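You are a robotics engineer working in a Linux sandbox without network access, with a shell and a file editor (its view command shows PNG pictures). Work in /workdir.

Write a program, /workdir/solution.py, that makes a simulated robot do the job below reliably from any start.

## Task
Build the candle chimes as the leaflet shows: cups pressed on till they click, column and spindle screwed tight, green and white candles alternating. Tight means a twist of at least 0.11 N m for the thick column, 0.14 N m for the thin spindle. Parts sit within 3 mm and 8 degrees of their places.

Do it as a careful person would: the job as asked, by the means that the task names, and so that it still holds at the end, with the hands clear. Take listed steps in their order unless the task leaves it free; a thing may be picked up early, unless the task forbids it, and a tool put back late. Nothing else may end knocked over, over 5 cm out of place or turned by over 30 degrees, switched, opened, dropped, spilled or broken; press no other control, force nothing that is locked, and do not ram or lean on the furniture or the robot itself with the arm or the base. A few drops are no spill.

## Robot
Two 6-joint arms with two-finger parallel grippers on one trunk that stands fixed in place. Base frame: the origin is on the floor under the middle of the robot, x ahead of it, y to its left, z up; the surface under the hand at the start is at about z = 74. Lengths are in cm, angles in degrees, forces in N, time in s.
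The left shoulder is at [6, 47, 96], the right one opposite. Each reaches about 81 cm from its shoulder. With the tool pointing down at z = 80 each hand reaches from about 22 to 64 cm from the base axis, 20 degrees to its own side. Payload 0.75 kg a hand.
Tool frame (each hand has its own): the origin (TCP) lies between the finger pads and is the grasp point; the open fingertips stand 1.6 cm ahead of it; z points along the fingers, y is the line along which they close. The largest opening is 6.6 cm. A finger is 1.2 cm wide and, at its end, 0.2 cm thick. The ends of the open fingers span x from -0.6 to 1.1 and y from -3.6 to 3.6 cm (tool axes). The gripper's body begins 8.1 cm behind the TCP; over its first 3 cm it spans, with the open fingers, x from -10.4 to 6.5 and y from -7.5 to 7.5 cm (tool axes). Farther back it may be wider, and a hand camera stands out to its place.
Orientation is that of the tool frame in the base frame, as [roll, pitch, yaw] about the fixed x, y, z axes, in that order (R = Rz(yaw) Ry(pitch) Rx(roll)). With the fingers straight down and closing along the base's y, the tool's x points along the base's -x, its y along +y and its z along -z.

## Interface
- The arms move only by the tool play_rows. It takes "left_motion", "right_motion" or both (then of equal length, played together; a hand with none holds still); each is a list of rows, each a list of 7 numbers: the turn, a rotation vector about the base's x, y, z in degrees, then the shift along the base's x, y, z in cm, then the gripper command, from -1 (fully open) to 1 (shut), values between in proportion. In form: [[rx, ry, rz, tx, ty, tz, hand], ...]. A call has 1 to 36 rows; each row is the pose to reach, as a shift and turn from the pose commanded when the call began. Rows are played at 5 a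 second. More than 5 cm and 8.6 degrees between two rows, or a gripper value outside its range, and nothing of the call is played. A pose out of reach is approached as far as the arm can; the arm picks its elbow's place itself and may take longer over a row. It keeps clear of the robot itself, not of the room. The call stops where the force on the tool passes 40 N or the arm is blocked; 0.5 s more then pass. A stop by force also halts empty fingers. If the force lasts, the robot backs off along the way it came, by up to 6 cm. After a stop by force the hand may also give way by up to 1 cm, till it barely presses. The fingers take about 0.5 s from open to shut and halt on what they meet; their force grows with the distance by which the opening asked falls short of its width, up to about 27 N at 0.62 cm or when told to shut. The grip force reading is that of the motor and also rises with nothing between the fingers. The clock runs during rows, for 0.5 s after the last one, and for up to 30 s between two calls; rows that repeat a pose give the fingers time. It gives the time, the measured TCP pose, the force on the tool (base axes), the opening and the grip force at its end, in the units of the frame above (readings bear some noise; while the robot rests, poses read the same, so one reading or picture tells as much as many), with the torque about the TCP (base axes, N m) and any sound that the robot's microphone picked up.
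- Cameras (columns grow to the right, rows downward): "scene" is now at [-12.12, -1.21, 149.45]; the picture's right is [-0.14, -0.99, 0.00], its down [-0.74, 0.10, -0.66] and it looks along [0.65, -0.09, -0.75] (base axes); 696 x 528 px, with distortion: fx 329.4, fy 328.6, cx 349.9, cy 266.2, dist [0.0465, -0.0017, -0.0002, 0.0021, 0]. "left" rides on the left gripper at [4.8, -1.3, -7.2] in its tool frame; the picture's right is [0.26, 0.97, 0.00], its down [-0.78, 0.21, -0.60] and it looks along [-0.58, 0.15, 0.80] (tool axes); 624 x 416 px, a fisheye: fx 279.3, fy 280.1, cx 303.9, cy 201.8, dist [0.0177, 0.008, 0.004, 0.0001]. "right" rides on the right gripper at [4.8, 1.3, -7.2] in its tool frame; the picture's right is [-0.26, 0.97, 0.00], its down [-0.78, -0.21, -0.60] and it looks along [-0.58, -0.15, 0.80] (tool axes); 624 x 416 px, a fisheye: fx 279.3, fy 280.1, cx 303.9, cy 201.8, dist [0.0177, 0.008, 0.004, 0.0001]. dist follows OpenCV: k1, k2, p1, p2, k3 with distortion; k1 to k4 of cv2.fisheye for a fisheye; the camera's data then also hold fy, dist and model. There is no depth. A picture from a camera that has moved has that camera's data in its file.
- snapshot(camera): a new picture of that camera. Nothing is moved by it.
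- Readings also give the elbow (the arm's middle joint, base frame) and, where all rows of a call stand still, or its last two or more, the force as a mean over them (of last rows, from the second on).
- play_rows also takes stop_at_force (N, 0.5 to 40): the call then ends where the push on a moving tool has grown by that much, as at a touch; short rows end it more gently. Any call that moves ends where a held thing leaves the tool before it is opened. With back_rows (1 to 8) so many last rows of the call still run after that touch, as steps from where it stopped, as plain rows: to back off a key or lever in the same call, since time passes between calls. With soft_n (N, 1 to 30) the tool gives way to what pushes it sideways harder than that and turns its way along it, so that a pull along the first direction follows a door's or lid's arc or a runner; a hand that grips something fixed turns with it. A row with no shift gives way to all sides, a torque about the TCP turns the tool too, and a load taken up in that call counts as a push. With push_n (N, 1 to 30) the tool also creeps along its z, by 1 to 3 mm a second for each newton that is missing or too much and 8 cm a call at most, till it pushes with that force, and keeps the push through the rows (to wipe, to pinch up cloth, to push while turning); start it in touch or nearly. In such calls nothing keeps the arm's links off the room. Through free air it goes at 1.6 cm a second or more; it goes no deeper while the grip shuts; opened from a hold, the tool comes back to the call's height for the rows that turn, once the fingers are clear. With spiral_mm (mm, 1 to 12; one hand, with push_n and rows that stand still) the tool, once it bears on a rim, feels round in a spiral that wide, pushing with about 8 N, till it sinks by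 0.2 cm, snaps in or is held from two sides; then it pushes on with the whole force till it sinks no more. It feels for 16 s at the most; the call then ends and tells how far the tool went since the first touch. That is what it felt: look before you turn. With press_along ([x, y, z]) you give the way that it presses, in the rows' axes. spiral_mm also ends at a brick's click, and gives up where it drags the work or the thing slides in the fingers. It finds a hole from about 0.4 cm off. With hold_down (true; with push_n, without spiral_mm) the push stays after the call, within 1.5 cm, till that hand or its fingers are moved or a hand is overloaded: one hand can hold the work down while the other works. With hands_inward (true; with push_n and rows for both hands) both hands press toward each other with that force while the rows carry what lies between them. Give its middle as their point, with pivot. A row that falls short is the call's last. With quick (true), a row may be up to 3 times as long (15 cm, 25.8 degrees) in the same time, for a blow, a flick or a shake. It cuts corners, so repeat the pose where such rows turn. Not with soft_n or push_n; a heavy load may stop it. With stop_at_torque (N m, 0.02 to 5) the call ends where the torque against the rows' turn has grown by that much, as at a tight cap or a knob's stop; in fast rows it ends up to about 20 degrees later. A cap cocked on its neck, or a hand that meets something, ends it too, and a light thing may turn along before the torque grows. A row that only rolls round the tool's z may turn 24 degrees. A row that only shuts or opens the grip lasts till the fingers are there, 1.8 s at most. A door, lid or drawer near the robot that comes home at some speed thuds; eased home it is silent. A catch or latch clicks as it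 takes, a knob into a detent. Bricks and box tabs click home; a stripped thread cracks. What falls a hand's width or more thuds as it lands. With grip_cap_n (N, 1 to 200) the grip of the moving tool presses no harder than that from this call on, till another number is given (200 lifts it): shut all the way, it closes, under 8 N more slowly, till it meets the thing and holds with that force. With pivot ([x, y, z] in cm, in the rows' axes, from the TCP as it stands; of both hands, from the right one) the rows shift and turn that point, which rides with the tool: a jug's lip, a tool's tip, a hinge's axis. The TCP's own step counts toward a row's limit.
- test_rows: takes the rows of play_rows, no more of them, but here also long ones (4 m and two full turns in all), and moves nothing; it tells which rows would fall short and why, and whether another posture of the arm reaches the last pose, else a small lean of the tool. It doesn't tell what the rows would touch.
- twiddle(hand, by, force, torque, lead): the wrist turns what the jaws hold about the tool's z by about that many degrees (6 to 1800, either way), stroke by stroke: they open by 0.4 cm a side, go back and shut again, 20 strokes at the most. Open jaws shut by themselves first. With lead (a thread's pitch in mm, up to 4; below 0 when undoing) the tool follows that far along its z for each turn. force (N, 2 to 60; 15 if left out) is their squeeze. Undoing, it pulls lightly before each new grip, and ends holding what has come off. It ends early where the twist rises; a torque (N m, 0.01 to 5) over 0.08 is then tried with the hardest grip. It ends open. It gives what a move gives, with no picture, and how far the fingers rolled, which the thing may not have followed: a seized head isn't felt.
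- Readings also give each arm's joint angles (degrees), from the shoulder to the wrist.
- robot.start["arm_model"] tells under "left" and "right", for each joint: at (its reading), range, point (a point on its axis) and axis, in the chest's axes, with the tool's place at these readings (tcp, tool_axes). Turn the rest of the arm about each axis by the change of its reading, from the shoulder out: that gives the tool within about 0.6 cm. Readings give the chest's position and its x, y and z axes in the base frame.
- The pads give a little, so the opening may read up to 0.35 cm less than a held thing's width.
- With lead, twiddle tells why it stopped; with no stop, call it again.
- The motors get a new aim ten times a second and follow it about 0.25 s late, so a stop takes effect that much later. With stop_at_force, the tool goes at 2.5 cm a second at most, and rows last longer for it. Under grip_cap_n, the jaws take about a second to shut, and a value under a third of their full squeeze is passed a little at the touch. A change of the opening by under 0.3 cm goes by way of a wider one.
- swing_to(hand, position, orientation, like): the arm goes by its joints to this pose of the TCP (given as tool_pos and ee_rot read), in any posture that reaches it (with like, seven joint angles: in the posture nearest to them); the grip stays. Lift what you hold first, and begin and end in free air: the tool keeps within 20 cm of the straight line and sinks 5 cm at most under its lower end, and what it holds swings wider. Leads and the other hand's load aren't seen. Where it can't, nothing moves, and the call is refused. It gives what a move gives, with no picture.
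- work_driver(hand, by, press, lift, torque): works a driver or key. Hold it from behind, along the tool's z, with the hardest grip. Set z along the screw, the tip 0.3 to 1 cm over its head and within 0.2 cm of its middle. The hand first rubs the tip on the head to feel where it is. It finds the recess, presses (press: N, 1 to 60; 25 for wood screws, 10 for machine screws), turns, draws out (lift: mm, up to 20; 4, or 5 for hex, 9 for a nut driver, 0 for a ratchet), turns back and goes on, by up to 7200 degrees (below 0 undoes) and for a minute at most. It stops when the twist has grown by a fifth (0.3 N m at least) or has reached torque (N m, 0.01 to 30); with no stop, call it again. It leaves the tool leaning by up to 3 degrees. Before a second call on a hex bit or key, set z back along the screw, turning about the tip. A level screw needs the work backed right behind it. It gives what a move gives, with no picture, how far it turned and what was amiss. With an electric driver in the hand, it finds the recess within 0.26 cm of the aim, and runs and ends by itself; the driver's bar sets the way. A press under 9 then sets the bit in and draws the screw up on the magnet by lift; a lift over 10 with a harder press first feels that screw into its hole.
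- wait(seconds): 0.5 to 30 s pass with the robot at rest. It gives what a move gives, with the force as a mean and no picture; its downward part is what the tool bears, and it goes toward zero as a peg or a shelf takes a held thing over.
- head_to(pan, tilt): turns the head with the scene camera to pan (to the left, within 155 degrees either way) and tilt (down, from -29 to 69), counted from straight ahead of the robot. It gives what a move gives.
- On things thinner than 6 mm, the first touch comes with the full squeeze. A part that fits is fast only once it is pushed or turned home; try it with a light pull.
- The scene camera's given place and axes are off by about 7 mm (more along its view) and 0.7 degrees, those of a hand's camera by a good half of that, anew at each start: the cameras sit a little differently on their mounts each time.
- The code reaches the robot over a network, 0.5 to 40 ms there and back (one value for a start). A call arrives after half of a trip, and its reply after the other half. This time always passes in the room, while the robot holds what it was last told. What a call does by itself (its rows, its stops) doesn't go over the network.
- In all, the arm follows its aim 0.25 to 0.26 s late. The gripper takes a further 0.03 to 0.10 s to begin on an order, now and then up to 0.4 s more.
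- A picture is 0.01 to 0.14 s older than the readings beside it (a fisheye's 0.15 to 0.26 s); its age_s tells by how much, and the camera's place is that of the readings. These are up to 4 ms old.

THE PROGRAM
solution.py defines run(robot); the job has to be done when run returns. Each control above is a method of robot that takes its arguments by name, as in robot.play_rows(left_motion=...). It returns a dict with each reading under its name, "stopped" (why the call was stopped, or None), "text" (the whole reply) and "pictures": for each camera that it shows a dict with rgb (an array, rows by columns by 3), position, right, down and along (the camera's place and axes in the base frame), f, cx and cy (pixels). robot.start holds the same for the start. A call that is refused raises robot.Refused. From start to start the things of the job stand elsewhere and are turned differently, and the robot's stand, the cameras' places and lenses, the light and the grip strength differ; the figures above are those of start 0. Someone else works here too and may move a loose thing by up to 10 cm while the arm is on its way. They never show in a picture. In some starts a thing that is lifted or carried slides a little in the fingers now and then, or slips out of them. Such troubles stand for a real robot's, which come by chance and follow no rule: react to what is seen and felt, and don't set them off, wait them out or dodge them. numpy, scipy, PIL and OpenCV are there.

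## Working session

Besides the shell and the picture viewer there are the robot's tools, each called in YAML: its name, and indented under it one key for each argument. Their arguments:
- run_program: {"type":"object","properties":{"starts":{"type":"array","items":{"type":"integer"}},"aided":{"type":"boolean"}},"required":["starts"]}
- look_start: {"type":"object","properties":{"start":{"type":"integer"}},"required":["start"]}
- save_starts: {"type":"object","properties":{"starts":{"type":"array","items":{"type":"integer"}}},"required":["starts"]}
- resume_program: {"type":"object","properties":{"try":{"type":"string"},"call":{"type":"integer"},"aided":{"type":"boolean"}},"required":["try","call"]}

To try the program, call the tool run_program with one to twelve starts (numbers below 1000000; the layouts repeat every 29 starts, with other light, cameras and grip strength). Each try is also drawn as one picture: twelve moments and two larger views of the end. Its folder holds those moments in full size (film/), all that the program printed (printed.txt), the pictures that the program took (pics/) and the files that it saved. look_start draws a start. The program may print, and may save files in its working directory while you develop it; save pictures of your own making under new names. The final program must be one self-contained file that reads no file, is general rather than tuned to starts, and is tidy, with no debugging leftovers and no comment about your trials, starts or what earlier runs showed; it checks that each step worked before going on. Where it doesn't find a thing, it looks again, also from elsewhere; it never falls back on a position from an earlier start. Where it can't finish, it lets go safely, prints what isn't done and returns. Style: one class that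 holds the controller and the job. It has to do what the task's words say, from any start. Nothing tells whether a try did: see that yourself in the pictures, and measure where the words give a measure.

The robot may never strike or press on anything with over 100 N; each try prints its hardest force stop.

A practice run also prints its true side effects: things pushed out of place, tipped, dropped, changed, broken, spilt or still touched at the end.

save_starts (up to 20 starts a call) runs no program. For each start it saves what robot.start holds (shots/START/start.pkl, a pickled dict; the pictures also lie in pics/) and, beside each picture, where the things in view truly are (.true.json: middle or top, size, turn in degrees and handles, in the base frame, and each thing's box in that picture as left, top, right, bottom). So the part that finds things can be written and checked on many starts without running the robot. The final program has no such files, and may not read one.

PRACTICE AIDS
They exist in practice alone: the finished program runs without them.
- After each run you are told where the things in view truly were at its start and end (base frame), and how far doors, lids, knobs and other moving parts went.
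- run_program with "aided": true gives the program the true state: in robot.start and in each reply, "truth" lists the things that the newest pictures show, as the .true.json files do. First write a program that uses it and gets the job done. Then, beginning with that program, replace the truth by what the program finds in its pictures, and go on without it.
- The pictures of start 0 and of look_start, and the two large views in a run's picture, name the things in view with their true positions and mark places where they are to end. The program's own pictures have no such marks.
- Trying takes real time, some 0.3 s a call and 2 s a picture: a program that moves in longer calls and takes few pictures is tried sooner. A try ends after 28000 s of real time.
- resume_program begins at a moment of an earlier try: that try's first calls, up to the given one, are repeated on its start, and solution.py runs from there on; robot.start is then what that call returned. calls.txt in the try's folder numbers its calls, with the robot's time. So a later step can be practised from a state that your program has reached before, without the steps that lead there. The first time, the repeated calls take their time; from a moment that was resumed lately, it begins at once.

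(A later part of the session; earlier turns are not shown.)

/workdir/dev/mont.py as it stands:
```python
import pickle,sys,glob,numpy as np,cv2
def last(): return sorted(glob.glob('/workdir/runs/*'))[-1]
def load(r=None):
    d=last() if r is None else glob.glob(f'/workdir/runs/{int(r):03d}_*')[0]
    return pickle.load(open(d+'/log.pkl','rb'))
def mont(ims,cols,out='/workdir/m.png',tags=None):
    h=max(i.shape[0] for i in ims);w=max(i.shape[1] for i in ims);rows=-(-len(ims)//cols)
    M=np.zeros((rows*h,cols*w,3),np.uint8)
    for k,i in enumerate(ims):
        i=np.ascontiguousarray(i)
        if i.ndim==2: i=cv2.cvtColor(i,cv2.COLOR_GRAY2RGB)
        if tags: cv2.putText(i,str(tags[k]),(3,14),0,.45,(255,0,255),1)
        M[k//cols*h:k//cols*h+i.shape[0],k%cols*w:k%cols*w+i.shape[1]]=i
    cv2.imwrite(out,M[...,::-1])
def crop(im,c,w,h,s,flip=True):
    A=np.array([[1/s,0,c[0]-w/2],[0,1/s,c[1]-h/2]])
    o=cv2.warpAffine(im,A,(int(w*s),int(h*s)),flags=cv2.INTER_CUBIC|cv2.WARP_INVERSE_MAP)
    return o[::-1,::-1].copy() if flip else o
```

run_program:
  starts: [29,30,32,38,45,48,49,54]
  aided: true

```text
start 29: the program ran to its end; ended at 835 s after 505 calls; force stops 0; side effects: none; picture: runs/032_start29/film.png
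truly, at the start (base frame, cm): chimes foot middle [38.9, -5.7, 75.1], turned -80.0 degrees; green chime candle middle [41.4, 27.6, 77.6], turned -103.0 degrees; white chime candle middle [40.4, 22.7, 77.6], turned -103.0 degrees; green chime candle middle [39.3, 17.8, 77.6], turned -103.0 degrees; white chime candle middle [38.2, 12.9, 77.6], turned -103.0 degrees; bell bar middle [58.5, -4.9, 74.9], turned -23.0 degrees; bell middle [25.5, -13.5, 75.3], turned -169.0 degrees; bell middle [62.7, -27.3, 75.3], turned -63.0 degrees; fan wheel middle [47.2, -44.7, 75.7], turned 172.0 degrees; clover striker middle [46.2, -21.0, 79.0], turned -87.0 degrees; clover striker middle [46.4, -27.1, 79.0], turned -87.0 degrees; candle cup middle [61.7, 1.5, 75.4], turned 8.0 degrees; candle cup middle [25.4, 31.1, 75.4], turned 167.0 degrees; candle cup middle [30.7, 7.8, 75.4], turned -4.0 degrees; candle cup middle [49.6, 22.0, 75.4], turned 1.0 degrees; thick column middle [32.2, 19.4, 77.8], turned -47.0 degrees
truly, at the end (base frame, cm): chimes foot middle [30.2, 0.0, 75.1], turned -101.0 degrees; green chime candle middle [41.4, 27.6, 77.6], turned -103.0 degrees; white chime candle middle [40.4, 22.7, 77.6], turned -103.0 degrees; green chime candle middle [39.3, 17.8, 77.6], turned -103.0 degrees; white chime candle middle [38.2, 12.9, 77.6], turned -103.0 degrees; bell bar middle [30.1, 0.1, 82.5], turned -99.0 degrees; bell middle [29.5, -4.3, 83.6], turned 92.0 degrees; bell middle [62.7, -27.3, 75.3], turned -63.0 degrees; fan wheel middle [47.2, -44.7, 75.7], turned 172.0 degrees; clover striker middle [46.2, -21.0, 79.0], turned -87.0 degrees; clover striker middle [46.4, -27.1, 79.0], turned -87.0 degrees; candle cup middle [27.3, 4.4, 76.2], turned 128.0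 degrees; candle cup middle [25.8, -2.9, 76.2], turned -28.0 degrees; candle cup middle [34.6, 2.9, 76.2], turned -34.0 degrees; thick column middle [30.2, 0.0, 79.2], turned -166.0 degrees; thin spindle middle [30.2, 0.0, 86.5], turned 123.0 degrees
399 Trying again: bell 2 is not where it was.
408 Trying again: bell 2 is not where it was.
418 Trying again: bell 2 is not where it was.
427 Trying again: bell 2 is not where it was.
505     return self.persist(self.fill, self.new_seat(kind, parent, pose(shift), turns, material))
           ~~~~~~~~~~~~^^^^^^^^^^^^^^^^^^^^^^^^^^^^^^^^^^^^^^^^^^^^^^^^^^^^^^^^^^^^^^^^^^^^^^
  File "/workdir/dev/run.py", line 9, in persist
    r=super().persist(step,*a); s.done.append(r); s.ckpt(getattr(r,'name',step.__name__))
  File "/workdir/dev/main.py", line 1663, in persist
    raise LookupError("too many mishaps")
LookupError: too many mishaps

372:squ 395:bel cpu 114

start 30: the program ran to its end; ended at 247 s after 87 calls; force stops 0; side effects: none; picture: runs/032_start30/film.png
truly, at the start (base frame, cm): chimes foot middle [43.2, -11.2, 75.1], turned 100.0 degrees; green chime candle middle [47.7, 20.2, 77.6], turned -102.0 degrees; white chime candle middle [46.6, 15.3, 77.6], turned -102.0 degrees; green chime candle middle [45.6, 10.4, 77.6], turned -102.0 degrees; white chime candle middle [44.5, 5.5, 77.6], turned -102.0 degrees; bell bar middle [28.7, -39.9, 74.9], turned -122.0 degrees; bell middle [31.3, -28.2, 75.3], turned 40.0 degrees; bell middle [29.5, -11.3, 75.3], turned 131.0 degrees; fan wheel middle [54.0, -41.3, 75.7], turned -106.0 degrees; clover striker middle [59.4, -15.4, 79.0], turned -80.0 degrees; clover striker middle [60.3, -21.4, 79.0], turned -80.0 degrees; candle cup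 middle [49.3, 30.3, 75.4], turned -38.0 degrees; candle cup middle [38.4, 10.2, 75.4], turned -167.0 degrees; candle cup middle [59.0, 6.2, 75.4], turned 16.0 degrees; candle cup middle [64.5, -3.1, 75.4], turned 169.0 degrees; thick column middle [62.1, 28.1, 77.8], turned -10.0 degrees
truly, at the end (base frame, cm): chimes foot middle [43.2, -11.2, 75.1], turned 100.0 degrees; green chime candle middle [47.7, 20.2, 77.6], turned -102.0 degrees; white chime candle middle [46.6, 15.3, 77.6], turned -102.0 degrees; green chime candle middle [45.6, 10.4, 77.6], turned -102.0 degrees; white chime candle middle [44.5, 5.5, 77.6], turned -102.0 degrees; bell bar middle [28.7, -39.9, 74.9], turned -122.0 degrees; bell middle [31.3, -28.2, 75.3], turned 40.0 degrees; bell middle [29.5, -11.3, 75.3], turned 131.0 degrees; fan wheel middle [54.0, -41.3, 75.7], turned -106.0 degrees; clover striker middle [59.4, -15.4, 79.0], turned -80.0 degrees; clover striker middle [60.3, -21.4, 79.0], turned -80.0 degrees; candle cup middle [49.3, 30.3, 75.4], turned -38.0 degrees; candle cup middle [38.4, 10.2, 75.4], turned -167.0 degrees; candle cup middle [59.0, 6.2, 75.4], turned 16.0 degrees; candle cup middle [64.5, -3.1, 75.4], turned 169.0 degrees; thick column middle [62.1, 28.1, 77.8], turned -10.0 degrees
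87     self.find(min(doubtful, key=lambda thing: (
    ~~~~~~~~~^^^^^^^^^^^^^^^^^^^^^^^^^^^^^^^^^^
        thing not in self.things, np.linalg.norm(self.middle(thing) - hand))))
        ^^^^^^^^^^^^^^^^^^^^^^^^^^^^^^^^^^^^^^^^^^^^^^^^^^^^^^^^^^^^^^^^^^^^^^
  File "/workdir/dev/main.py", line 1287, in find
    raise LookupError(f"{thing.name} is nowhere to be seen")
LookupError: cup 2 is nowhere to be seen

 cpu 25

start 32: the program ran to its end; ended at 566 s after 296 calls; force stops 0; side effects: none; picture: runs/032_start32/film.png
truly, at the start (base frame, cm): chimes foot middle [48.6, -13.2, 75.1], turned 98.0 degrees; green chime candle middle [55.5, 19.4, 77.6], turned -104.0 degrees; white chime candle middle [54.4, 14.6, 77.6], turned -104.0 degrees; green chime candle middle [53.2, 9.7, 77.6], turned -104.0 degrees; white chime candle middle [52.0, 4.9, 77.6], turned -104.0 degrees; bell bar middle [32.1, -4.1, 74.9], turned -16.0 degrees; bell middle [33.3, -41.4, 75.3], turned -126.0 degrees; bell middle [46.3, -42.8, 75.3], turned -77.0 degrees; fan wheel middle [41.4, -62.6, 75.7], turned -142.0 degrees; clover striker middle [58.9, -32.4, 79.0], turned -106.0 degrees; clover striker middle [57.2, -38.2, 79.0], turned -106.0 degrees; candle cup middle [34.7, -12.7, 75.4], turned -113.0 degrees; candle cup middle [61.7, -9.9, 75.4], turned -163.0 degrees; candle cup middle [36.3, 12.2, 75.4], turned 113.0 degrees; candle cup middle [31.0, 22.5, 75.4], turned -160.0 degrees; thick column middle [50.7, 34.3, 77.8], turned 103.0 degrees
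truly, at the end (base frame, cm): chimes foot middle [35.6, -2.1, 75.1], turned 95.0 degrees; green chime candle middle [55.5, 19.4, 77.6], turned -104.0 degrees; white chime candle middle [54.4, 14.6, 77.6], turned -104.0 degrees; green chime candle middle [53.2, 9.7, 77.6], turned -104.0 degrees; white chime candle middle [52.0, 4.9, 77.6], turned -104.0 degrees; bell bar middle [44.9, 15.7, 74.9], turned 0.0 degrees; bell middle [33.3, -41.4, 75.3], turned -126.0 degrees; bell middle [46.3, -42.8, 75.3], turned -77.0 degrees; fan wheel middle [41.4, -62.6, 75.7], turned -142.0 degrees; clover striker middle [58.9, -32.4, 79.0], turned -106.0 degrees; clover striker middle [57.2, -38.2, 79.0], turned -106.0 degrees; candle cup middle [32.2, -6.1, 76.2], turned -106.0 degrees; candle cup middle [39.0, 1.9, 76.2], turned -149.0 degrees; candle cup middle [39.6, -5.5, 76.2], turned 85.0 degrees; candle cup middle [31.6, 1.3, 76.2], turned 172.0 degrees; thick column middle [35.6, -2.1, 79.2], turned -164.0 degrees
91 Trying again: cup 4 is not where it was.
240 Trying again: foot 1 is not where it was.
296     self.find(min(doubtful, key=lambda thing: (
    ~~~~~~~~~^^^^^^^^^^^^^^^^^^^^^^^^^^^^^^^^^^
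        thing not in self.things, np.linalg.norm(self.middle(thing) - hand))))
        ^^^^^^^^^^^^^^^^^^^^^^^^^^^^^^^^^^^^^^^^^^^^^^^^^^^^^^^^^^^^^^^^^^^^^^
  File "/workdir/dev/main.py", line 1287, in find
    raise LookupError(f"{thing.name} is nowhere to be seen")
LookupError: foot 1 is nowhere to be seen

156:cup 180:cup cpu 40

start 38: the program ran to its end; ended at 982 s after 626 calls; force stops 0; side effects: none; picture: runs/032_start38/film.png
truly, at the start (base frame, cm): chimes foot middle [46.4, -7.4, 75.1], turned 83.0 degrees; green chime candle middle [60.2, 29.9, 77.6], turned -122.0 degrees; white chime candle middle [57.6, 25.7, 77.6], turned -122.0 degrees; green chime candle middle [54.9, 21.4, 77.6], turned -122.0 degrees; white chime candle middle [52.3, 17.1, 77.6], turned -122.0 degrees; bell bar middle [66.4, -40.6, 74.9], turned 63.0 degrees; bell middle [59.5, -11.4, 75.3], turned 73.0 degrees; bell middle [33.4, -31.1, 75.3], turned 7.0 degrees; fan wheel middle [47.7, -44.7, 75.7], turned -123.0 degrees; clover striker middle [57.2, -20.4, 79.0], turned -99.0 degrees; clover striker middle [56.2, -26.4, 79.0], turned -99.0 degrees; candle cup middle [41.0, 35.4, 75.4], turned -4.0 degrees; candle cup middle [52.0, 6.1, 75.4], turned -31.0 degrees; candle cup middle [33.9, -4.0, 75.4], turned 159.0 degrees; candle cup middle [53.2, 39.5, 75.4], turned 25.0 degrees; thick column middle [42.9, 15.1, 77.8], turned -98.0 degrees
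truly, at the end (base frame, cm): chimes foot middle [40.2, 5.7, 75.1], turned 84.0 degrees; green chime candle middle [41.5, 12.0, 75.4], turned -17.0 degrees; white chime candle middle [37.0, 9.7, 79.2], turned 174.0 degrees; green chime candle middle [36.2, 2.4, 79.2], turned 98.0 degrees; white chime candle middle [43.5, 1.6, 79.2], turned -82.0 degrees; bell bar middle [40.2, 5.6, 82.5], turned -3.0 degrees; bell middle [35.7, 5.8, 83.6], turned 129.0 degrees; bell middle [44.7, 5.4, 83.6], turned -18.0 degrees; fan wheel middle [40.2, 5.7, 90.3], turned 131.0 degrees; clover striker middle [35.7, 10.9, 87.8], turned -18.0 degrees; clover striker middle [44.7, 0.6, 87.8], turned -48.0 degrees; candle cup middle [44.3, 8.9, 76.2], turned -24.0 degrees; candle cup middle [43.5, 1.6, 76.2], turned -32.0 degrees; candle cup middle [36.2, 2.4, 76.2], turned 149.0 degrees; candle cup middle [36.9, 9.7, 76.2], turned -1.0 degrees; thick column middle [40.2, 5.7, 79.2], turned -41.0 degrees
562 Trying again: wheel 1 is not where it was.
605:str 626:str cpu 98

start 45: the program ran to its end; ended at 773 s after 483 calls; force stops 0; side effects: none; picture: runs/032_start45/film.png
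truly, at the start (base frame, cm): chimes foot middle [37.7, -7.5, 75.1], turned 170.0 degrees; green chime candle middle [62.7, 21.3, 77.6], turned -91.0 degrees; white chime candle middle [62.6, 16.3, 77.6], turned -91.0 degrees; green chime candle middle [62.5, 11.3, 77.6], turned -91.0 degrees; white chime candle middle [62.4, 6.3, 77.6], turned -91.0 degrees; bell bar middle [24.3, -23.1, 74.9], turned -104.0 degrees; bell middle [62.3, -6.8, 75.3], turned 38.0 degrees; bell middle [34.0, -31.8, 75.3], turned -130.0 degrees; fan wheel middle [54.8, -52.1, 75.7], turned 128.0 degrees; clover striker middle [49.7, -29.1, 79.0], turned -58.0 degrees; clover striker middle [52.9, -34.4, 79.0], turned -58.0 degrees; candle cup middle [33.9, 7.6, 75.4], turned -13.0 degrees; candle cup middle [34.7, 19.0, 75.4], turned 56.0 degrees; candle cup middle [48.1, 25.9, 75.4], turned -26.0 degrees; candle cup middle [47.7, 11.9, 75.4], turned -54.0 degrees; thick column middle [42.9, 34.3, 77.8], turned -114.0 degrees
truly, at the end (base frame, cm): chimes foot middle [31.0, 2.9, 75.1], turned 154.0 degrees; green chime candle middle [62.7, 21.3, 77.6], turned -91.0 degrees; white chime candle middle [62.6, 16.3, 77.6], turned -91.0 degrees; green chime candle middle [62.5, 11.3, 77.6], turned -91.0 degrees; white chime candle middle [62.4, 6.3, 77.6], turned -91.0 degrees; bell bar middle [31.0, 2.8, 82.5], turned 68.0 degrees; bell middle [62.3, -6.8, 75.3], turned 38.0 degrees; bell middle [34.0, -31.8, 75.3], turned -130.0 degrees; fan wheel middle [54.8, -52.1, 75.7], turned 128.0 degrees; clover striker middle [49.7, -29.1, 79.0], turned -58.0 degrees; clover striker middle [52.9, -34.4, 79.0], turned -58.0 degrees; candle cup middle [29.3, 7.8, 76.2], turned -19.0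 degrees; candle cup middle [26.1, 1.1, 76.2], turned 13.0 degrees; candle cup middle [36.0, 4.6, 76.2], turned -65.0 degrees; candle cup middle [32.8, -2.1, 76.2], turned -98.0 degrees; thick column middle [31.0, 2.9, 79.2], turned 6.0 degrees
374 Trying again: bell 1 is not where it was.
384 Trying again: bell 1 is not where it was.
394 Trying again: bell 1 is not where it was.
403 Trying again: bell 1 is not where it was.
483     return self.persist(self.fill, self.new_seat(kind, parent, pose(shift), turns, material))
           ~~~~~~~~~~~~^^^^^^^^^^^^^^^^^^^^^^^^^^^^^^^^^^^^^^^^^^^^^^^^^^^^^^^^^^^^^^^^^^^^^^
  File "/workdir/dev/run.py", line 9, in persist
    r=super().persist(step,*a); s.done.append(r); s.ckpt(getattr(r,'name',step.__name__))
  File "/workdir/dev/main.py", line 1663, in persist
    raise LookupError("too many mishaps")
LookupError: too many mishaps

349:spi 368:squ cpu 103

start 48: the program ran to its end; ended at 646 s after 424 calls; force stops 0; side effects: none; picture: runs/032_start48/film.png
truly, at the start (base frame, cm): chimes foot middle [57.3, -4.1, 75.1], turned -87.0 degrees; green chime candle middle [67.8, 27.2, 77.6], turned -119.0 degrees; white chime candle middle [65.4, 22.8, 77.6], turned -119.0 degrees; green chime candle middle [63.0, 18.4, 77.6], turned -119.0 degrees; white chime candle middle [60.6, 14.0, 77.6], turned -119.0 degrees; bell bar middle [45.3, -44.6, 74.9], turned 33.0 degrees; bell middle [36.4, -31.7, 75.3], turned 128.0 degrees; bell middle [37.4, -20.6, 75.3], turned 93.0 degrees; fan wheel middle [59.4, -46.7, 75.7], turned 94.0 degrees; clover striker middle [59.7, -23.5, 79.0], turned -66.0 degrees; clover striker middle [62.1, -29.1, 79.0], turned -66.0 degrees; candle cup middle [62.9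, 36.8, 75.4], turned 166.0 degrees; candle cup middle [35.9, 17.6, 75.4], turned 116.0 degrees; candle cup middle [44.0, 4.6, 75.4], turned 179.0 degrees; candle cup middle [52.0, 13.1, 75.4], turned -35.0 degrees; thick column middle [50.9, 20.8, 77.8], turned 166.0 degrees
truly, at the end (base frame, cm): chimes foot middle [38.3, 4.4, 75.1], turned -90.0 degrees; green chime candle middle [67.8, 27.2, 77.6], turned -119.0 degrees; white chime candle middle [65.4, 22.8, 77.6], turned -119.0 degrees; green chime candle middle [63.0, 18.4, 77.6], turned -119.0 degrees; white chime candle middle [60.6, 14.0, 77.6], turned -119.0 degrees; bell bar middle [38.3, 4.3, 82.5], turned -47.0 degrees; bell middle [36.4, -31.7, 75.3], turned 128.0 degrees; bell middle [37.4, -20.6, 75.3], turned 93.0 degrees; fan wheel middle [59.4, -46.7, 75.7], turned 94.0 degrees; clover striker middle [59.7, -23.5, 79.0], turned -66.0 degrees; clover striker middle [62.1, -29.1, 79.0], turned -66.0 degrees; candle cup middle [34.6, 0.6, 76.2], turned 107.0 degrees; candle cup middle [34.6, 8.0, 76.2], turned 98.0 degrees; candle cup middle [42.0, 0.7, 76.2], turned -176.0 degrees; candle cup middle [42.0, 8.1, 76.2], turned -51.0 degrees; thick column middle [38.3, 4.4, 79.2], turned 76.0 degrees
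59 Trying again: cup 3 is not where it was.
424     return self.persist(self.fill, self.new_seat(kind, parent, pose(shift), turns, material))
           ~~~~~~~~~~~~^^^^^^^^^^^^^^^^^^^^^^^^^^^^^^^^^^^^^^^^^^^^^^^^^^^^^^^^^^^^^^^^^^^^^^
  File "/workdir/dev/run.py", line 9, in persist
    r=super().persist(step,*a); s.done.append(r); s.ckpt(getattr(r,'name',step.__name__))
  File "/workdir/dev/main.py", line 1663, in persist
    raise LookupError("too many mishaps")
LookupError: too many mishaps

212:col 235:bar cpu 74

start 49: the program ran to its end; ended at 191 s after 92 calls; force stops 0; side effects: chime bell0 is still touched; picture: runs/032_start49/film.png
truly, at the start (base frame, cm): chimes foot middle [45.6, 7.4, 75.1], turned -79.0 degrees; green chime candle middle [49.1, 37.3, 77.6], turned -94.0 degrees; white chime candle middle [48.7, 32.3, 77.6], turned -94.0 degrees; green chime candle middle [48.4, 27.4, 77.6], turned -94.0 degrees; white chime candle middle [48.1, 22.4, 77.6], turned -94.0 degrees; bell bar middle [64.2, 5.7, 74.9], turned -143.0 degrees; bell middle [28.1, -4.9, 75.3], turned 62.0 degrees; bell middle [42.9, -35.4, 75.3], turned -124.0 degrees; fan wheel middle [64.6, -33.4, 75.7], turned 109.0 degrees; clover striker middle [53.8, -7.8, 79.0], turned -64.0 degrees; clover striker middle [56.4, -13.3, 79.0], turned -64.0 degrees; candle cup middle [63.3, 44.5, 75.4], turned -47.0 degrees; candle cup middle [37.9, 32.3, 75.4], turned -5.0 degrees; candle cup middle [59.4, 31.7, 75.4], turned -121.0 degrees; candle cup middle [56.1, 25.9, 75.4], turned 124.0 degrees; thick column middle [41.5, 44.1, 77.8], turned 15.0 degrees
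truly, at the end (base frame, cm): chimes foot middle [34.0, 1.9, 75.1], turned -78.0 degrees; green chime candle middle [49.1, 37.3, 77.6], turned -94.0 degrees; white chime candle middle [48.7, 32.3, 77.6], turned -94.0 degrees; green chime candle middle [48.4, 27.4, 77.6], turned -94.0 degrees; white chime candle middle [48.1, 22.4, 77.6], turned -94.0 degrees; bell bar middle [64.2, 5.7, 74.9], turned -143.0 degrees; bell middle [29.5, -40.2, 80.6], turned 17.0 degrees; bell middle [42.9, -35.4, 75.3], turned -124.0 degrees; fan wheel middle [64.6, -33.4, 75.7], turned 109.0 degrees; clover striker middle [53.8, -7.8, 79.0], turned -64.0 degrees; clover striker middle [56.4, -13.3, 79.0], turned -64.0 degrees; candle cup middle [63.3, 44.5, 75.4], turned -47.0 degrees; candle cup middle [37.9, 32.3, 75.4], turned -5.0 degrees; candle cup middle [59.4, 31.7, 75.4], turned -121.0 degrees; candle cup middle [56.1, 25.9, 75.4], turned 124.0 degrees; thick column middle [41.5, 44.1, 77.8], turned 15.0 degrees
42 Trying again: bell 1 is not where it was.
58 Trying again: bell 1 is not where it was.
61 Trying again: bell 1 is not where it was.
64 Trying again: bell 1 is not where it was.
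92     return self.persist(self.fill, self.new_seat(kind, parent, pose(shift), turns, material))
           ~~~~~~~~~~~~^^^^^^^^^^^^^^^^^^^^^^^^^^^^^^^^^^^^^^^^^^^^^^^^^^^^^^^^^^^^^^^^^^^^^^
  File "/workdir/dev/run.py", line 9, in persist
    r=super().persist(step,*a); s.done.append(r); s.ckpt(getattr(r,'name',step.__name__))
  File "/workdir/dev/main.py", line 1663, in persist
    raise LookupError("too many mishaps")
LookupError: too many mishaps

32:sur 55:pla cpu 24

start 54: the program ran to its end; ended at 422 s after 250 calls; force stops 0; side effects: none; picture: runs/032_start54/film.png
truly, at the start (base frame, cm): chimes foot middle [57.4, -3.3, 75.1], turned -26.0 degrees; green chime candle middle [47.3, 27.1, 77.6], turned -89.0 degrees; white chime candle middle [47.4, 22.1, 77.6], turned -89.0 degrees; green chime candle middle [47.5, 17.1, 77.6], turned -89.0 degrees; white chime candle middle [47.6, 12.1, 77.6], turned -89.0 degrees; bell bar middle [34.9, -4.1, 74.9], turned -44.0 degrees; bell middle [38.9, -28.5, 75.3], turned -129.0 degrees; bell middle [56.3, -25.3, 75.3], turned 23.0 degrees; fan wheel middle [60.4, -47.5, 75.7], turned -180.0 degrees; clover striker middle [62.4, -19.4, 79.0], turned -82.0 degrees; clover striker middle [63.2, -25.5, 79.0], turned -82.0 degrees; candle cup middle [53.9, 31.5, 75.4], turned 47.0 degrees; candle cup middle [43.5, 36.6, 75.4], turned -118.0 degrees; candle cup middle [58.7, 11.2, 75.4], turned 95.0 degrees; candle cup middle [61.9, 43.8, 75.4], turned 0.0 degrees; thick column middle [34.7, 3.8, 77.8], turned -10.0 degrees
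truly, at the end (base frame, cm): chimes foot middle [39.5, 5.0, 75.1], turned -28.0 degrees; green chime candle middle [47.3, 27.1, 77.6], turned -89.0 degrees; white chime candle middle [47.4, 22.1, 77.6], turned -89.0 degrees; green chime candle middle [47.5, 17.1, 77.6], turned -89.0 degrees; white chime candle middle [47.6, 12.1, 77.6], turned -89.0 degrees; bell bar middle [39.4, 5.0, 82.5], turned 11.0 degrees; bell middle [38.9, -28.5, 75.3], turned -129.0 degrees; bell middle [56.3, -25.3, 75.3], turned 23.0 degrees; fan wheel middle [60.4, -47.5, 75.7], turned -180.0 degrees; clover striker middle [62.4, -19.4, 79.0], turned -82.0 degrees; clover striker middle [63.2, -25.5, 79.0], turned -82.0 degrees; candle cup middle [34.5, 3.5, 76.2], turned 0.0 degrees; candle cup middle [44.5, 6.5, 76.2], turned -111.0 degrees; candle cup middle [41.0, 0.0, 76.2], turned 81.0 degrees; candle cup middle [38.0, 10.0, 76.2], turned -61.0 degrees; thick column middle [39.5, 5.0, 79.2], turned -59.0 degrees
250     r=super().persist(step,*a); s.done.append(r); s.ckpt(getattr(r,'name',step.__name__))
  File "/workdir/dev/main.py", line 1656, in persist
    if result := step(*arguments):
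                 ~~~~^^^^^^^^^^^^
  File "/workdir/dev/main.py", line 1594, in fill
    raise LookupError(f"no hand can get at a {seat.kind}")
LookupError: no hand can get at a spindle

224:col 250:bar cpu 39
```

```bash
cd /workdir; awk 'NR%6==1' /tmp/mon.txt | head -20 | tr '\n' ';'; echo; cat > dev/lg.sh <<'E'
# lg.sh run from to [pattern]
awk -v a=$2 -v b=$3 '$1+0>=a && $1+0<=b' /workdir/runs/$1*/log.txt | grep -E "${4:-##|>>}" | sed -E 's/ +/ /g; s/\[ /[/g' | cut -c1-${5:-190}
E
sh dev/lg.sh 032_start30 0 99; echo;  sh dev/lg.sh 032_start49 32 64 '##|>>|bell 1'
```

```text
5 ## sight 5s foot:0.97[44. -11.] cup:0.92[50. 31.] cup:0.93[65. -2.] cup:0.93[59. 7.] cup:0.95[39. 11.] column:0.92[62. 29.] bar:0.97[29. -39.] spindle:0.87[39. 16.] bell:0.93[32. -28.] bel
27 ## lose cup 2 est [64.4 -3.13 75.4 ] yaw 0.0 lean 0.0 | true [64.5, -3.1, 75.4] 169.0 0 t=80
57 ## sight 0s cup:0.64[75. -24.] t=174
61 ## lose cup 2 est [74.58 -24.29 75.4 ] yaw 0.0 lean 0.0 | true [64.5, -3.1, 75.4] 169.0 0 t=182
67 ## sight 0s cup:0.66[75. -29.] t=198
71 ## lose cup 2 est [74.56 -28.68 75.4 ] yaw 0.0 lean 0.0 | true [64.5, -3.1, 75.4] 169.0 0 t=206
79 ## sight 0s cup:0.65[78. -26.] t=232
83 ## lose cup 2 est [78.52 -25.82 75.4 ] yaw 0.0 lean 0.0 | true [64.5, -3.1, 75.4] 169.0 0 t=239

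32 ## take right bell 1 tilt 0 w 3.25 [62.41 41.32 86.61 -0.77 52.88 0.45] t=90
34 fit ok sc 0.61 sur 0.5 vis 1.00 d 15 [0.03 -0.04 -0.01 -0.01 0.08 -0.07] bell 1 est [28.35 -4.79 75.35] yaw 0.0 lean 0.0 | true [28.1, -4.9, 75.3] 62.0 0
37 fit ok sc 0.48 sur 1.1 vis 1.00 d 11 [0.05 -0.13 0.01 -0. 0.01 -0.07] bell 1 est [28.32 -4.82 75.35] yaw 0.0 lean 0.0 | true [28.1, -4.9, 75.3] 62.0 0
40 ## taken 3.28 [-0.22 0.15 0.05 0.07 0.08 -0.07] t=104
42 fit BAD sc 0.32 sur 1.8 vis 0.95 d 10 [-0.11 -0.41 0.01 0.08 -0.06 0.06] bell 1 est [28.32 -4.85 77.76] yaw 0.1 lean 0.4 | true [28.2, -5.0, 77.8] 62.0 0
42 fit BAD sc 0.33 sur 0.1 vis 0.95 d 10 [-0.39 -0.64 0.01 0.09 -0.07 0.06] bell 1 est [28.32 -4.85 77.76] yaw 0.1 lean 0.4 | true [28.2, -5.0, 77.8] 62.0 0
42 ## SAY Trying again: bell 1 is not where it was.
43 ## take left foot 1 tilt 10 w 0.53 [43.72 49.12 69.16 2.98 53.22 -5.12] t=108
50 ## taken 0.5 [-0.03 0.25 0.17 0.12 0. 0. ] t=128
55 ## lower bell 1 on foot 1 t=137
55 ## lowered False [-20.38 -42.29 27.36] F [3.6, 1.7, 0.1] [21.93 -27.54 119.76 -1.1 88.49 0.36] t=137
55 ## lower bell 1 on [29.7 -40. ] t=137
58 fit BAD sc 0.28 sur 0.1 vis 0.94 d 10 [-0.12 -0.37 0. 0.02 -0.09 0.06] bell 1 est [29.88 -39.97 77.43] yaw -44.5 lean 0.5 | true [29.7, -40.2, 77.5] 17.0 1
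58 fit BAD sc 0.29 sur 0.0 vis 0.95 d 10 [-0.38 -0.42 -0. 0.03 -0.1 0.05] bell 1 est [29.88 -39.95 77.42] yaw -44.5 lean 0.5 | true [29.7, -40.2, 77.5] 17.0 1
58 ## SAY Trying again: bell 1 is not where it was.
59 ## lower bell 1 on foot 1 t=150
59 ## lowered False [-16.29 -43.94 4.16] F [-1.2, -0.2, -10.6] [16.92 4.01 141.17 -1.75 35.3 -0.14] t=150
59 ## lower bell 1 on [29.7 -40. ] t=150
61 fit BAD sc 0.32 sur 0.0 vis 0.94 d 10 [0.07 -0.31 0. 0.01 -0.08 0.08] bell 1 est [29.74 -40.03 77.36] yaw -45.1 lean 0.3 | true [29.6, -40.3, 77.4] 16.0 0
61 fit BAD sc 0.30 sur 0.0 vis 0.94 d 10 [-0.17 -0.25 0. 0.02 -0.09 0.06] bell 1 est [29.74 -40.01 77.36] yaw -45.0 lean 0.3 | true [29.6, -40.3, 77.4] 16.0 0
61 ## SAY Trying again: bell 1 is not where it was.
62 ## lower bell 1 on foot 1 t=154
62 ## lowered False [-16.37 -44.05 4.22] F [-0.6, -1.0, -9.9] [16.75 3.94 141.08 -1.91 35.77 0.4 ] t=154
62 ## lower bell 1 on [29.7 -40. ] t=154
64 fit BAD sc 0.29 sur 0.0 vis 0.94 d 10 [-0.3 -0.35 -0. 0.02 -0.1 0.05] bell 1 est [29.9 -39.92 77.44] yaw -44.9 lean 0.3 | true [29.7, -40.2, 77.5] 17.0 0
64 fit BAD sc 0.30 sur 0.0 vis 0.96 d 10 [-0.45 -0.37 -0. 0.02 -0.1 0.05] bell 1 est [29.91 -39.93 77.43] yaw -44.9 lean 0.3 | true [29.7, -40.2, 77.5] 17.0 0
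64 ## SAY Trying again: bell 1 is not where it was.awk: fatal: cannot open file `/tmp/mon.txt' for reading: No such file or directory
```

```bash
cd /workdir; sh dev/lg.sh 032_start30 0 30 'cup 2'; cat > dev/sh.py <<'E'
"""sh.py run n ... [run n ...] [-z]: montage of overlays"""
import sys,glob,cv2; sys.path.insert(0,'/workdir/dev')
from mont import *
z='-z' in sys.argv; fs=[]; tags=[]
for a in sys.argv[1:]:
    if '_' in a: d=a
    elif a[0]!='-': fs.append(f'/workdir/runs/{d}/ov/{int(a):04d}.jpg'); tags.append(d.split('start')[1]+':'+a)
ims=[cv2.imread(f)[...,::-1] for f in fs]
if z: ims=[i[220:680,330:950] for i in ims]
elif len(ims)>1: ims=[cv2.resize(i,(624,416),interpolation=cv2.INTER_AREA) for i in ims]
mont(ims,min(len(ims),2 if len(ims)==4 else 3),tags=tags)
E
python3 dev/sh.py 032_start49 34 42 58 032_start29 399 032_start45 374 032_start30 27 -z; cat dev/off.py; sh dev/lg.sh 032_start29 395 400 'bell 2';  sh dev/lg.sh 032_start45 369 375 'bell 1'
```

```text
27 ## lose cup 2 est [64.4 -3.13 75.4 ] yaw 0.0 lean 0.0 | true [64.5, -3.1, 75.4] 169.0 0 t=80
"""offline: load per-picture state"""
import sys,pickle,glob; sys.path.insert(0,'/workdir/dev')
from main import *
from mont import mont,crop
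np.set_printoptions(precision=2,suppress=True,linewidth=200)
def load(path,cls=ChimesBuilder):
    st,pic,arm,truth=pickle.load(open(path,'rb'))
    s=cls.__new__(cls); s.__dict__.update(pickle.loads(st)); s.covariance=np.float64(s.covariance)
    for t in s.kit: t.shape=SHAPES[t.kind]; vars(t).update({k:v for k,v in vars(PARTS[t.kind]).items() if k!='material'})
    pic['rgb']=cv2.imdecode(pic['rgb'],1); a=next((a for a in s.arms if a.name==arm),None)
    return s,s.view_of(pic,a),truth
395 ## take right bell 2 tilt 30 w 3.25 [15.69 49.26 76.38 17.5 29.43 -25.07] t=651
397 fit ok sc 0.50 sur 1.3 vis 1.00 d 14 [0.04 0.06 0.01 -0.05 0.02 -0.11] bell 2 est [63.47 -27.23 75.35] yaw 0.0 lean 0.0 | true [62.7, -27.3, 75.3] -63.0 0
399 fit BAD sc 0.31 sur 0.3 vis 1.00 d 11 [0.05 0.04 0.01 0.01 0.03 -0.02] bell 2 est [63.47 -27.23 75.35] yaw 0.0 lean 0.0 | true [62.7, -27.3, 75.3] -63.0 0
399 fit BAD sc 0.31 sur 0.1 vis 1.00 d 11 [0.06 0.04 0.01 0.01 0.03 -0.02] bell 2 est [63.47 -27.23 75.35] yaw 0.0 lean 0.0 | true [62.7, -27.3, 75.3] -63.0 0
399 ## lose bell 2 est [63.47 -27.23 75.35] yaw 0.0 lean 0.0 | true [62.7, -27.3, 75.3] -63.0 0 t=661
399 ## SAY Trying again: bell 2 is not where it was.
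372 fit ok sc 0.40 sur 0.3 vis 1.00 d 13 [0.05 0.02 -0.01 -0.1 -0.01 0. ] bell 1 est [62.09 -6.84 75.35] yaw 0.0 lean 0.0 | true [62.3, -6.8, 75.3] 38.0 0
374 fit BAD sc 0.29 sur 0.1 vis 1.00 d 10 [0.06 0.01 0.01 -0.01 0.01 0. ] bell 1 est [62.13 -6.87 75.35] yaw 0.0 lean 0.0 | true [62.3, -6.8, 75.3] 38.0 0
374 fit BAD sc 0.29 sur 0.1 vis 1.00 d 10 [0.05 0.03 0. -0.02 0.01 0.01] bell 1 est [62.13 -6.87 75.35] yaw 0.0 lean 0.0 | true [62.3, -6.8, 75.3] 38.0 0
374 ## lose bell 1 est [62.13 -6.87 75.35] yaw 0.0 lean 0.0 | true [62.3, -6.8, 75.3] 38.0 0 t=602
374 ## SAY Trying again: bell 1 is not where it was.
```

View /workdir/m.png

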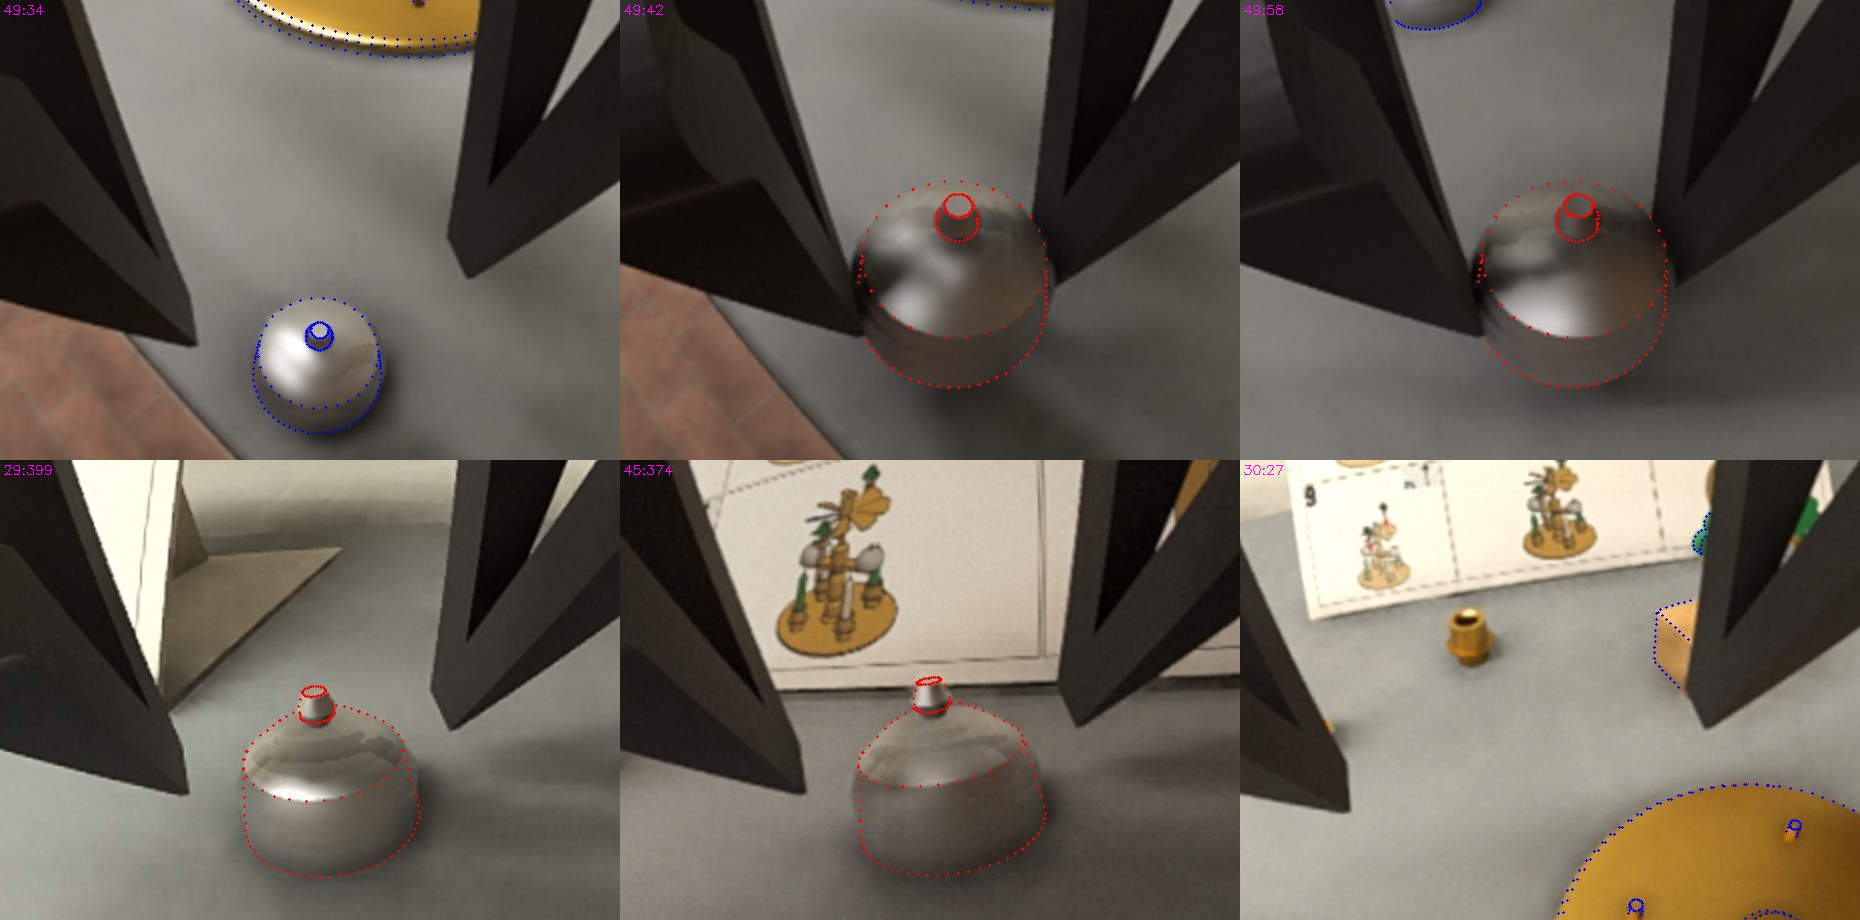

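```bash
cd /workdir; sh dev/lg.sh 032_start32 85 100; echo ...; sh dev/lg.sh 032_start32 180 245; echo; sh dev/lg.sh 032_start48 55 66; echo ...; sh dev/lg.sh 032_start48 235 290; echo; sh dev/lg.sh 032_start54 0 40 'spindle' | cut -c1-170 | tail -3
```

```text
90 >> ['heard: snap']
91 ## SAY Trying again: cup 4 is not where it was.
92 >> ['heard: pop']
92 ## lower cup 4 on foot 1 t=199
99 >> ['heard: snap']
100 ## lowered True [-0.03 -0.02 0.01] F [-5.2, -9.7, 16.9] [60.14 44.2 77.48 2.2 58.67 36.21] t=207
...
180 ## left [-0.01 0.01 -0. ] cup 3 est [36.29 5.3 76.2 ] yaw 7.8 lean 0.1 | true [36.7, 5.5, 76.2] -146.0 0 t=322
180 ## take left column 1 tilt 0 w 2.05 [16.65 35.59 92.32 -1.6 49.91 15.64] t=322
189 ## taken 2.07 [0.21 -0.12 0.13 -0.03 -0.1 -0.03] t=341
191 ## picked 2.07 [0.19 0.01 0.13 0.03 -0.02 -0.1 ] t=343
191 ## lower column 1 on foot 1 t=343
199 ## lowered True [-0. -0.03 0.29] F [3.2, -4.9, 8.5] [59.96 45.92 68.67 -1.07 63.06 154.35] t=356
201 ## roll {'stop_at_torque': 0.09} True q6 -162 [0.22, 0.25, 0.1] 2.07 [97.0, 0.0] t=361
209 ## roll {'stop_at_torque': 0.09} True q6 -162 [-0.32, -0.12, 0.06] 2.07 [97.0, 0.0] t=373
217 ## roll {'stop_at_torque': 0.09} True q6 -162 [-0.24, -0.14, 0.06] 2.11 [96.0, 0.0] t=384
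224 >> ['stopped in row 7 (left hand): the torque grew by the amount asked; the commanded pose is now the measured one']
224 ## roll {'stop_at_torque': 0.09} False q6 23 [0.06, 0.14, -0.05] 2.11 [96.0, 0.0] t=394
235 ## roll {'stop_at_torque': 0.19} True q6 -161 [-0.04, -0.23, 0.27] 1.56 [91.0, 0.0] t=408
240 ## lose foot 1 est [33.98 1.79 75.1 ] yaw 11.1 lean 0.0 | true [35.9, -0.7, 75.1] 97.0 0 t=414
240 ## SAY Trying again: foot 1 is not where it was.
243 ## sight 0s foot:0.95[35. -2.] cup:0.91[32. 1.] cup:0.93[39. -6.] cup:0.95[39. 1.] cup:0.95[32. -6.] column:0.89[35. -2.] t=420

57 ## take left cup 3 tilt 0 w 2.0 [38.03 40.27 86.41 -0.66 53.23 7.36] t=143
59 ## lose cup 3 est [43.96 18.17 75.4 ] yaw 0.0 lean 0.0 | true [35.9, 17.6, 75.4] 116.0 0 t=147
59 ## SAY Trying again: cup 3 is not where it was.
62 ## sight 0s cup:0.79[36. 23.] t=151
64 ## take left cup 4 tilt 10 w 2.0 [37.16 50.77 65.88 -2.24 53.41 7.39] t=154
...
235 ## left [0.03 -0.01 -0.05] bar 1 est [38.6 4.63 82.47] yaw -46.8 lean 0.5 | true [38.3, 4.3, 82.5] -47.0 0 t=398
235 ## take right spindle 1 tilt 0 w 2.05 [17.56 38.9 91.62 -2.49 52.69 18.6 ] t=398
241 ## taken 2.13 [-0.2 0. 0. -0.01 0.07 0.09] t=410
243 ## picked 2.13 [-0.02 -0.03 0. 0.02 0.02 0.05] t=412
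243 ## lower spindle 1 on [49.84 -34. ] t=412
246 ## lowered True [0.09 0. 0.04] F [-6.6, -2.6, 8.1] [16.73 38.92 91.44 -2.63 52.56 17.62] t=416
250 ## left [0.06 0. 0. ] spindle 1 est [49.9 -34. 78.27] yaw 0.0 lean 0.0 t=420
250 ## take right spindle 1 tilt 0 w 2.05 [16.73 39.09 91.31 -2.5 52.78 17.73] t=420
257 ## taken 2.13 [-0.13 -0.07 0.1 -0.04 0.03 -0.02] t=430
259 ## picked 2.13 [-0.22 -0.13 0.1 -0.01 0.02 -0.07] t=432
259 ## lower spindle 1 on [49.84 -34. ] t=432
262 ## lowered True [-0.17 -0.01 0.06] F [-7.8, -2.9, 11.6] [16.87 39.03 91.54 -2.78 52.92 18.04] t=436
266 ## left [-0.16 -0.03 0. ] spindle 1 est [49.68 -34.03 78.27] yaw 0.0 lean 0.0 t=440
266 ## take right spindle 1 tilt 0 w 2.05 [16.76 38.8 91.93 -2.46 52.41 17.75] t=440
273 ## taken 2.13 [-0.14 -0.01 -0.01 0. 0.08 0. ] t=450
275 ## picked 2.13 [-0.06 -0.14 -0.01 -0. 0.02 -0.02] t=451
275 ## lower spindle 1 on [49.84 -34. ] t=451
278 ## lowered True [-0.05 -0.02 0.04] F [1.4, 0.7, 7.9] [16.77 38.93 91.56 -2.66 52.65 17.79] t=455
282 ## left [-0.04 -0.04 0. ] spindle 1 est [49.8 -34.04 78.27] yaw 0.0 lean 0.0 t=459
282 ## take right spindle 1 tilt 0 w 2.05 [16.71 38.95 91.58 -2.5 52.59 17.7 ] t=459
290 ## taken 2.13 [-0.02 -0.04 0.08 -0.01 0.05 -0.01] t=470

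9 fit ok sc 0.71 sur 0.4 vis 0.81 d 29 [0.02 0.02 -0.08 -0.29 -0.01 -0.04] spindle 1 est [72.12 -19.51 78.27] yaw 0.0 lean 0.0
11 fit BAD sc 0.30 sur 0.4 vis 0.35 d 41 [-0.01 0.01 0.1 0.06 0.05 -0. ] spindle 1 est [71.93 -19.25 78.27] yaw 0.0 lean 0.0
14 fit ok sc 0.67 sur 0.4 vis 1.00 d 45 [-0.02 -0.11 -0.05 0.12 -0.09 0. ] spindle 1 est [71.94 -20. 78.27] yaw 0.0 lean 0.0
```

```bash
cd /workdir; sh dev/lg.sh 032_start38 340 630 '## (take |lowered|left|roll|SAY|lose)|>>' 175
```

```text
346 >> ['stopped in row 3 (left hand): the torque grew by the amount asked; the commanded pose is now the measured one']
346 ## roll {'stop_at_torque': 0.22000000000000003} False q6 138 [-0.14, -0.39, -0.15] 2.04 [86.0, 34.0] t=558
350 ## left [0. 0. 0.01] spindle 1 est [40.74 5.21 86.47] yaw 85.9 lean 0.3 t=562
356 >> ['stopped in row 3 (left hand): the torque grew by the amount asked; the commanded pose is now the measured one']
356 ## roll {'stop_at_torque': 0.45} False q6 -5 [-0.28, -0.17, -0.05] 5.44 [84.0, 4.0] t=573
359 >> ['stopped in row 1 (left hand): the torque grew by the amount asked; the commanded pose is now the measured one']
359 ## roll {'stop_at_torque': 0.45} False q6 -11 [-0.15, -0.14, 0.01] 5.44 [84.0, -1.0] t=576
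362 >> ['stopped in row 1 (left hand): the torque grew by the amount asked; the commanded pose is now the measured one']
362 ## roll {'stop_at_torque': 0.45} False q6 -13 [-0.16, -0.12, 0.02] 5.44 [84.0, -1.0] t=579
365 >> ['stopped in row 1 (left hand): the torque grew by the amount asked; the commanded pose is now the measured one']
365 ## roll {'stop_at_torque': 0.45} False q6 -15 [-0.1, -0.21, -0.05] 5.44 [84.0, -3.0] t=582
370 ## take right bell 2 tilt -30 w 3.25 [40.73 63.47 47.91 -27.47 54.55 -106.16] t=587
387 ## lowered True [-0.05 0.02 0.18] F [0.0, 1.1, 8.4] [64.38 39.2 79.56 -20.36 34.05 -137.07] t=622
391 ## left [-0.01 -0.06 0.03] bell 2 est [36.29 5.3 83.57] yaw -3.3 lean 0.2 | true [35.7, 5.8, 83.6] 129.0 0 t=626
391 ## take right bell 1 tilt 0 w 3.25 [29.25 21.17 128.99 3.93 29.57 -133.46] t=626
403 ## lowered True [-0.15 -0.03 -0.06] F [0.0, 0.6, 8.5] [52.2 43.53 82.86 3.11 54.11 -140.71] t=648
407 ## left [-0.09 -0. 0. ] bell 1 est [36.36 -8. 75.35] yaw 0.0 lean 0.0 | true [35.9, -7.6, 75.3] 37.0 0 t=652
407 ## take left bell 1 tilt 30 w 3.25 [61.33 51.54 71.89 -1.76 27.4 -0.37] t=652
424 ## lowered True [0.03 -0.03 0.05] F [11.7, -6.4, 10.4] [35.97 50.93 56.7 32.52 74.58 -100.33] t=688
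428 ## left [-0.01 -0.01 0.05] bell 1 est [45.25 4.92 83.52] yaw -3.4 lean 0.5 | true [44.7, 5.3, 83.6] -18.0 0 t=692
428 ## take left candle 2 tilt -30 w 1.08 [36.53 34.86 94.87 -25.53 24.82 -142.13] t=692
442 ## lowered True [0.06 0.04 0.16] F [-7.5, 11.2, 6.7] [60.83 55.69 50.54 -31.77 73.88 -89.35] t=715
446 ## left [0.01 -0.01 0.06] candle 2 est [44.01 1.25 79.26] yaw 83.6 lean 0.4 | true [43.5, 1.6, 79.2] -82.0 0 t=719
446 ## take left candle 3 tilt 0 w 1.08 [27.85 51.14 57.15 -0.35 72.89 -111.59] t=719
463 ## lowered True [-0.01 -0.08 -0. ] F [-1.0, -0.7, 8.0] [55.46 45. 65.33 -0.45 69.53 135.52] t=749
467 ## left [0. -0.03 -0. ] candle 3 est [36.71 2.09 79.2 ] yaw 83.4 lean 0.5 | true [36.2, 2.4, 79.2] 98.0 0 t=753
467 ## take left candle 1 tilt -15 w 1.08 [14.52 44.37 71.73 9.6 52.43 139.68] t=753
514 ## lowered True [0.01 -0. -0.07] F [0.9, -2.4, 5.2] [42.32 35.5 87.61 2.33 45.17 136.42] t=815
518 ## left [-0. -0. 0.04] candle 1 est [44.82 8.59 79.21] yaw 83.4 lean 0.2 | true [41.5, 12.0, 75.4] -17.0 90 t=819
518 ## take left candle 4 tilt -15 w 1.08 [19.76 42.18 75.87 8.59 50.01 145.25] t=819
535 ## lowered True [-0.08 -0.09 0.06] F [3.0, -2.8, 11.0] [43.56 32.68 90.36 17.58 53.66 98.86] t=843
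539 ## left [-0. -0.02 0.02] candle 4 est [37.5 9.42 79.21] yaw 83.5 lean 0.6 | true [37.0, 9.7, 79.2] 174.0 0 t=847
539 ## take right wheel 1 tilt 30 w 1.7 [11.98 43.76 84.69 -17.83 74.96 148.62] t=847
562 ## SAY Trying again: wheel 1 is not where it was.
575 ## lowered True [-0.06 -0.02 0.06] F [2.0, -0.1, 5.5] [44.78 47.24 51.72 43.5 66.62 -75.05] t=906
579 ## left [-0.04 -0.01 0.11] wheel 1 est [40.68 5.35 90.4 ] yaw -49.0 lean 0.3 | true [40.2, 5.7, 90.3] 132.0 0 t=910
579 ## take right striker 1 tilt 37 w 2.4 [35.79 39.17 82.77 -39.65 41.49 81.78] t=910
601 ## lowered True [-0.05 0.04 0.04] F [2.4, 1.7, 4.3] [60.62 38.64 65.52 9.7 39.3 -6.23] t=945
605 ## left [-0.01 0.01 -0. ] striker 1 est [36.09 10.54 87.75] yaw 161.9 lean 0.9 | true [35.6, 10.8, 87.7] -18.0 1 t=949
605 ## take right striker 2 tilt 25 w 2.4 [26.42 33.34 89.54 -19.82 37.85 54.71] t=949
622 ## lowered True [-0. 0. -0.05] F [1.8, 2.5, 4.1] [51.02 38.59 61.22 -1.16 56.11 14.3 ] t=978
626 ## left [-0.05 0. -0.05] striker 2 est [45.16 0.24 87.8 ] yaw 131.6 lean 0.5 | true [44.7, 0.6, 87.8] -48.0 0 t=982
```

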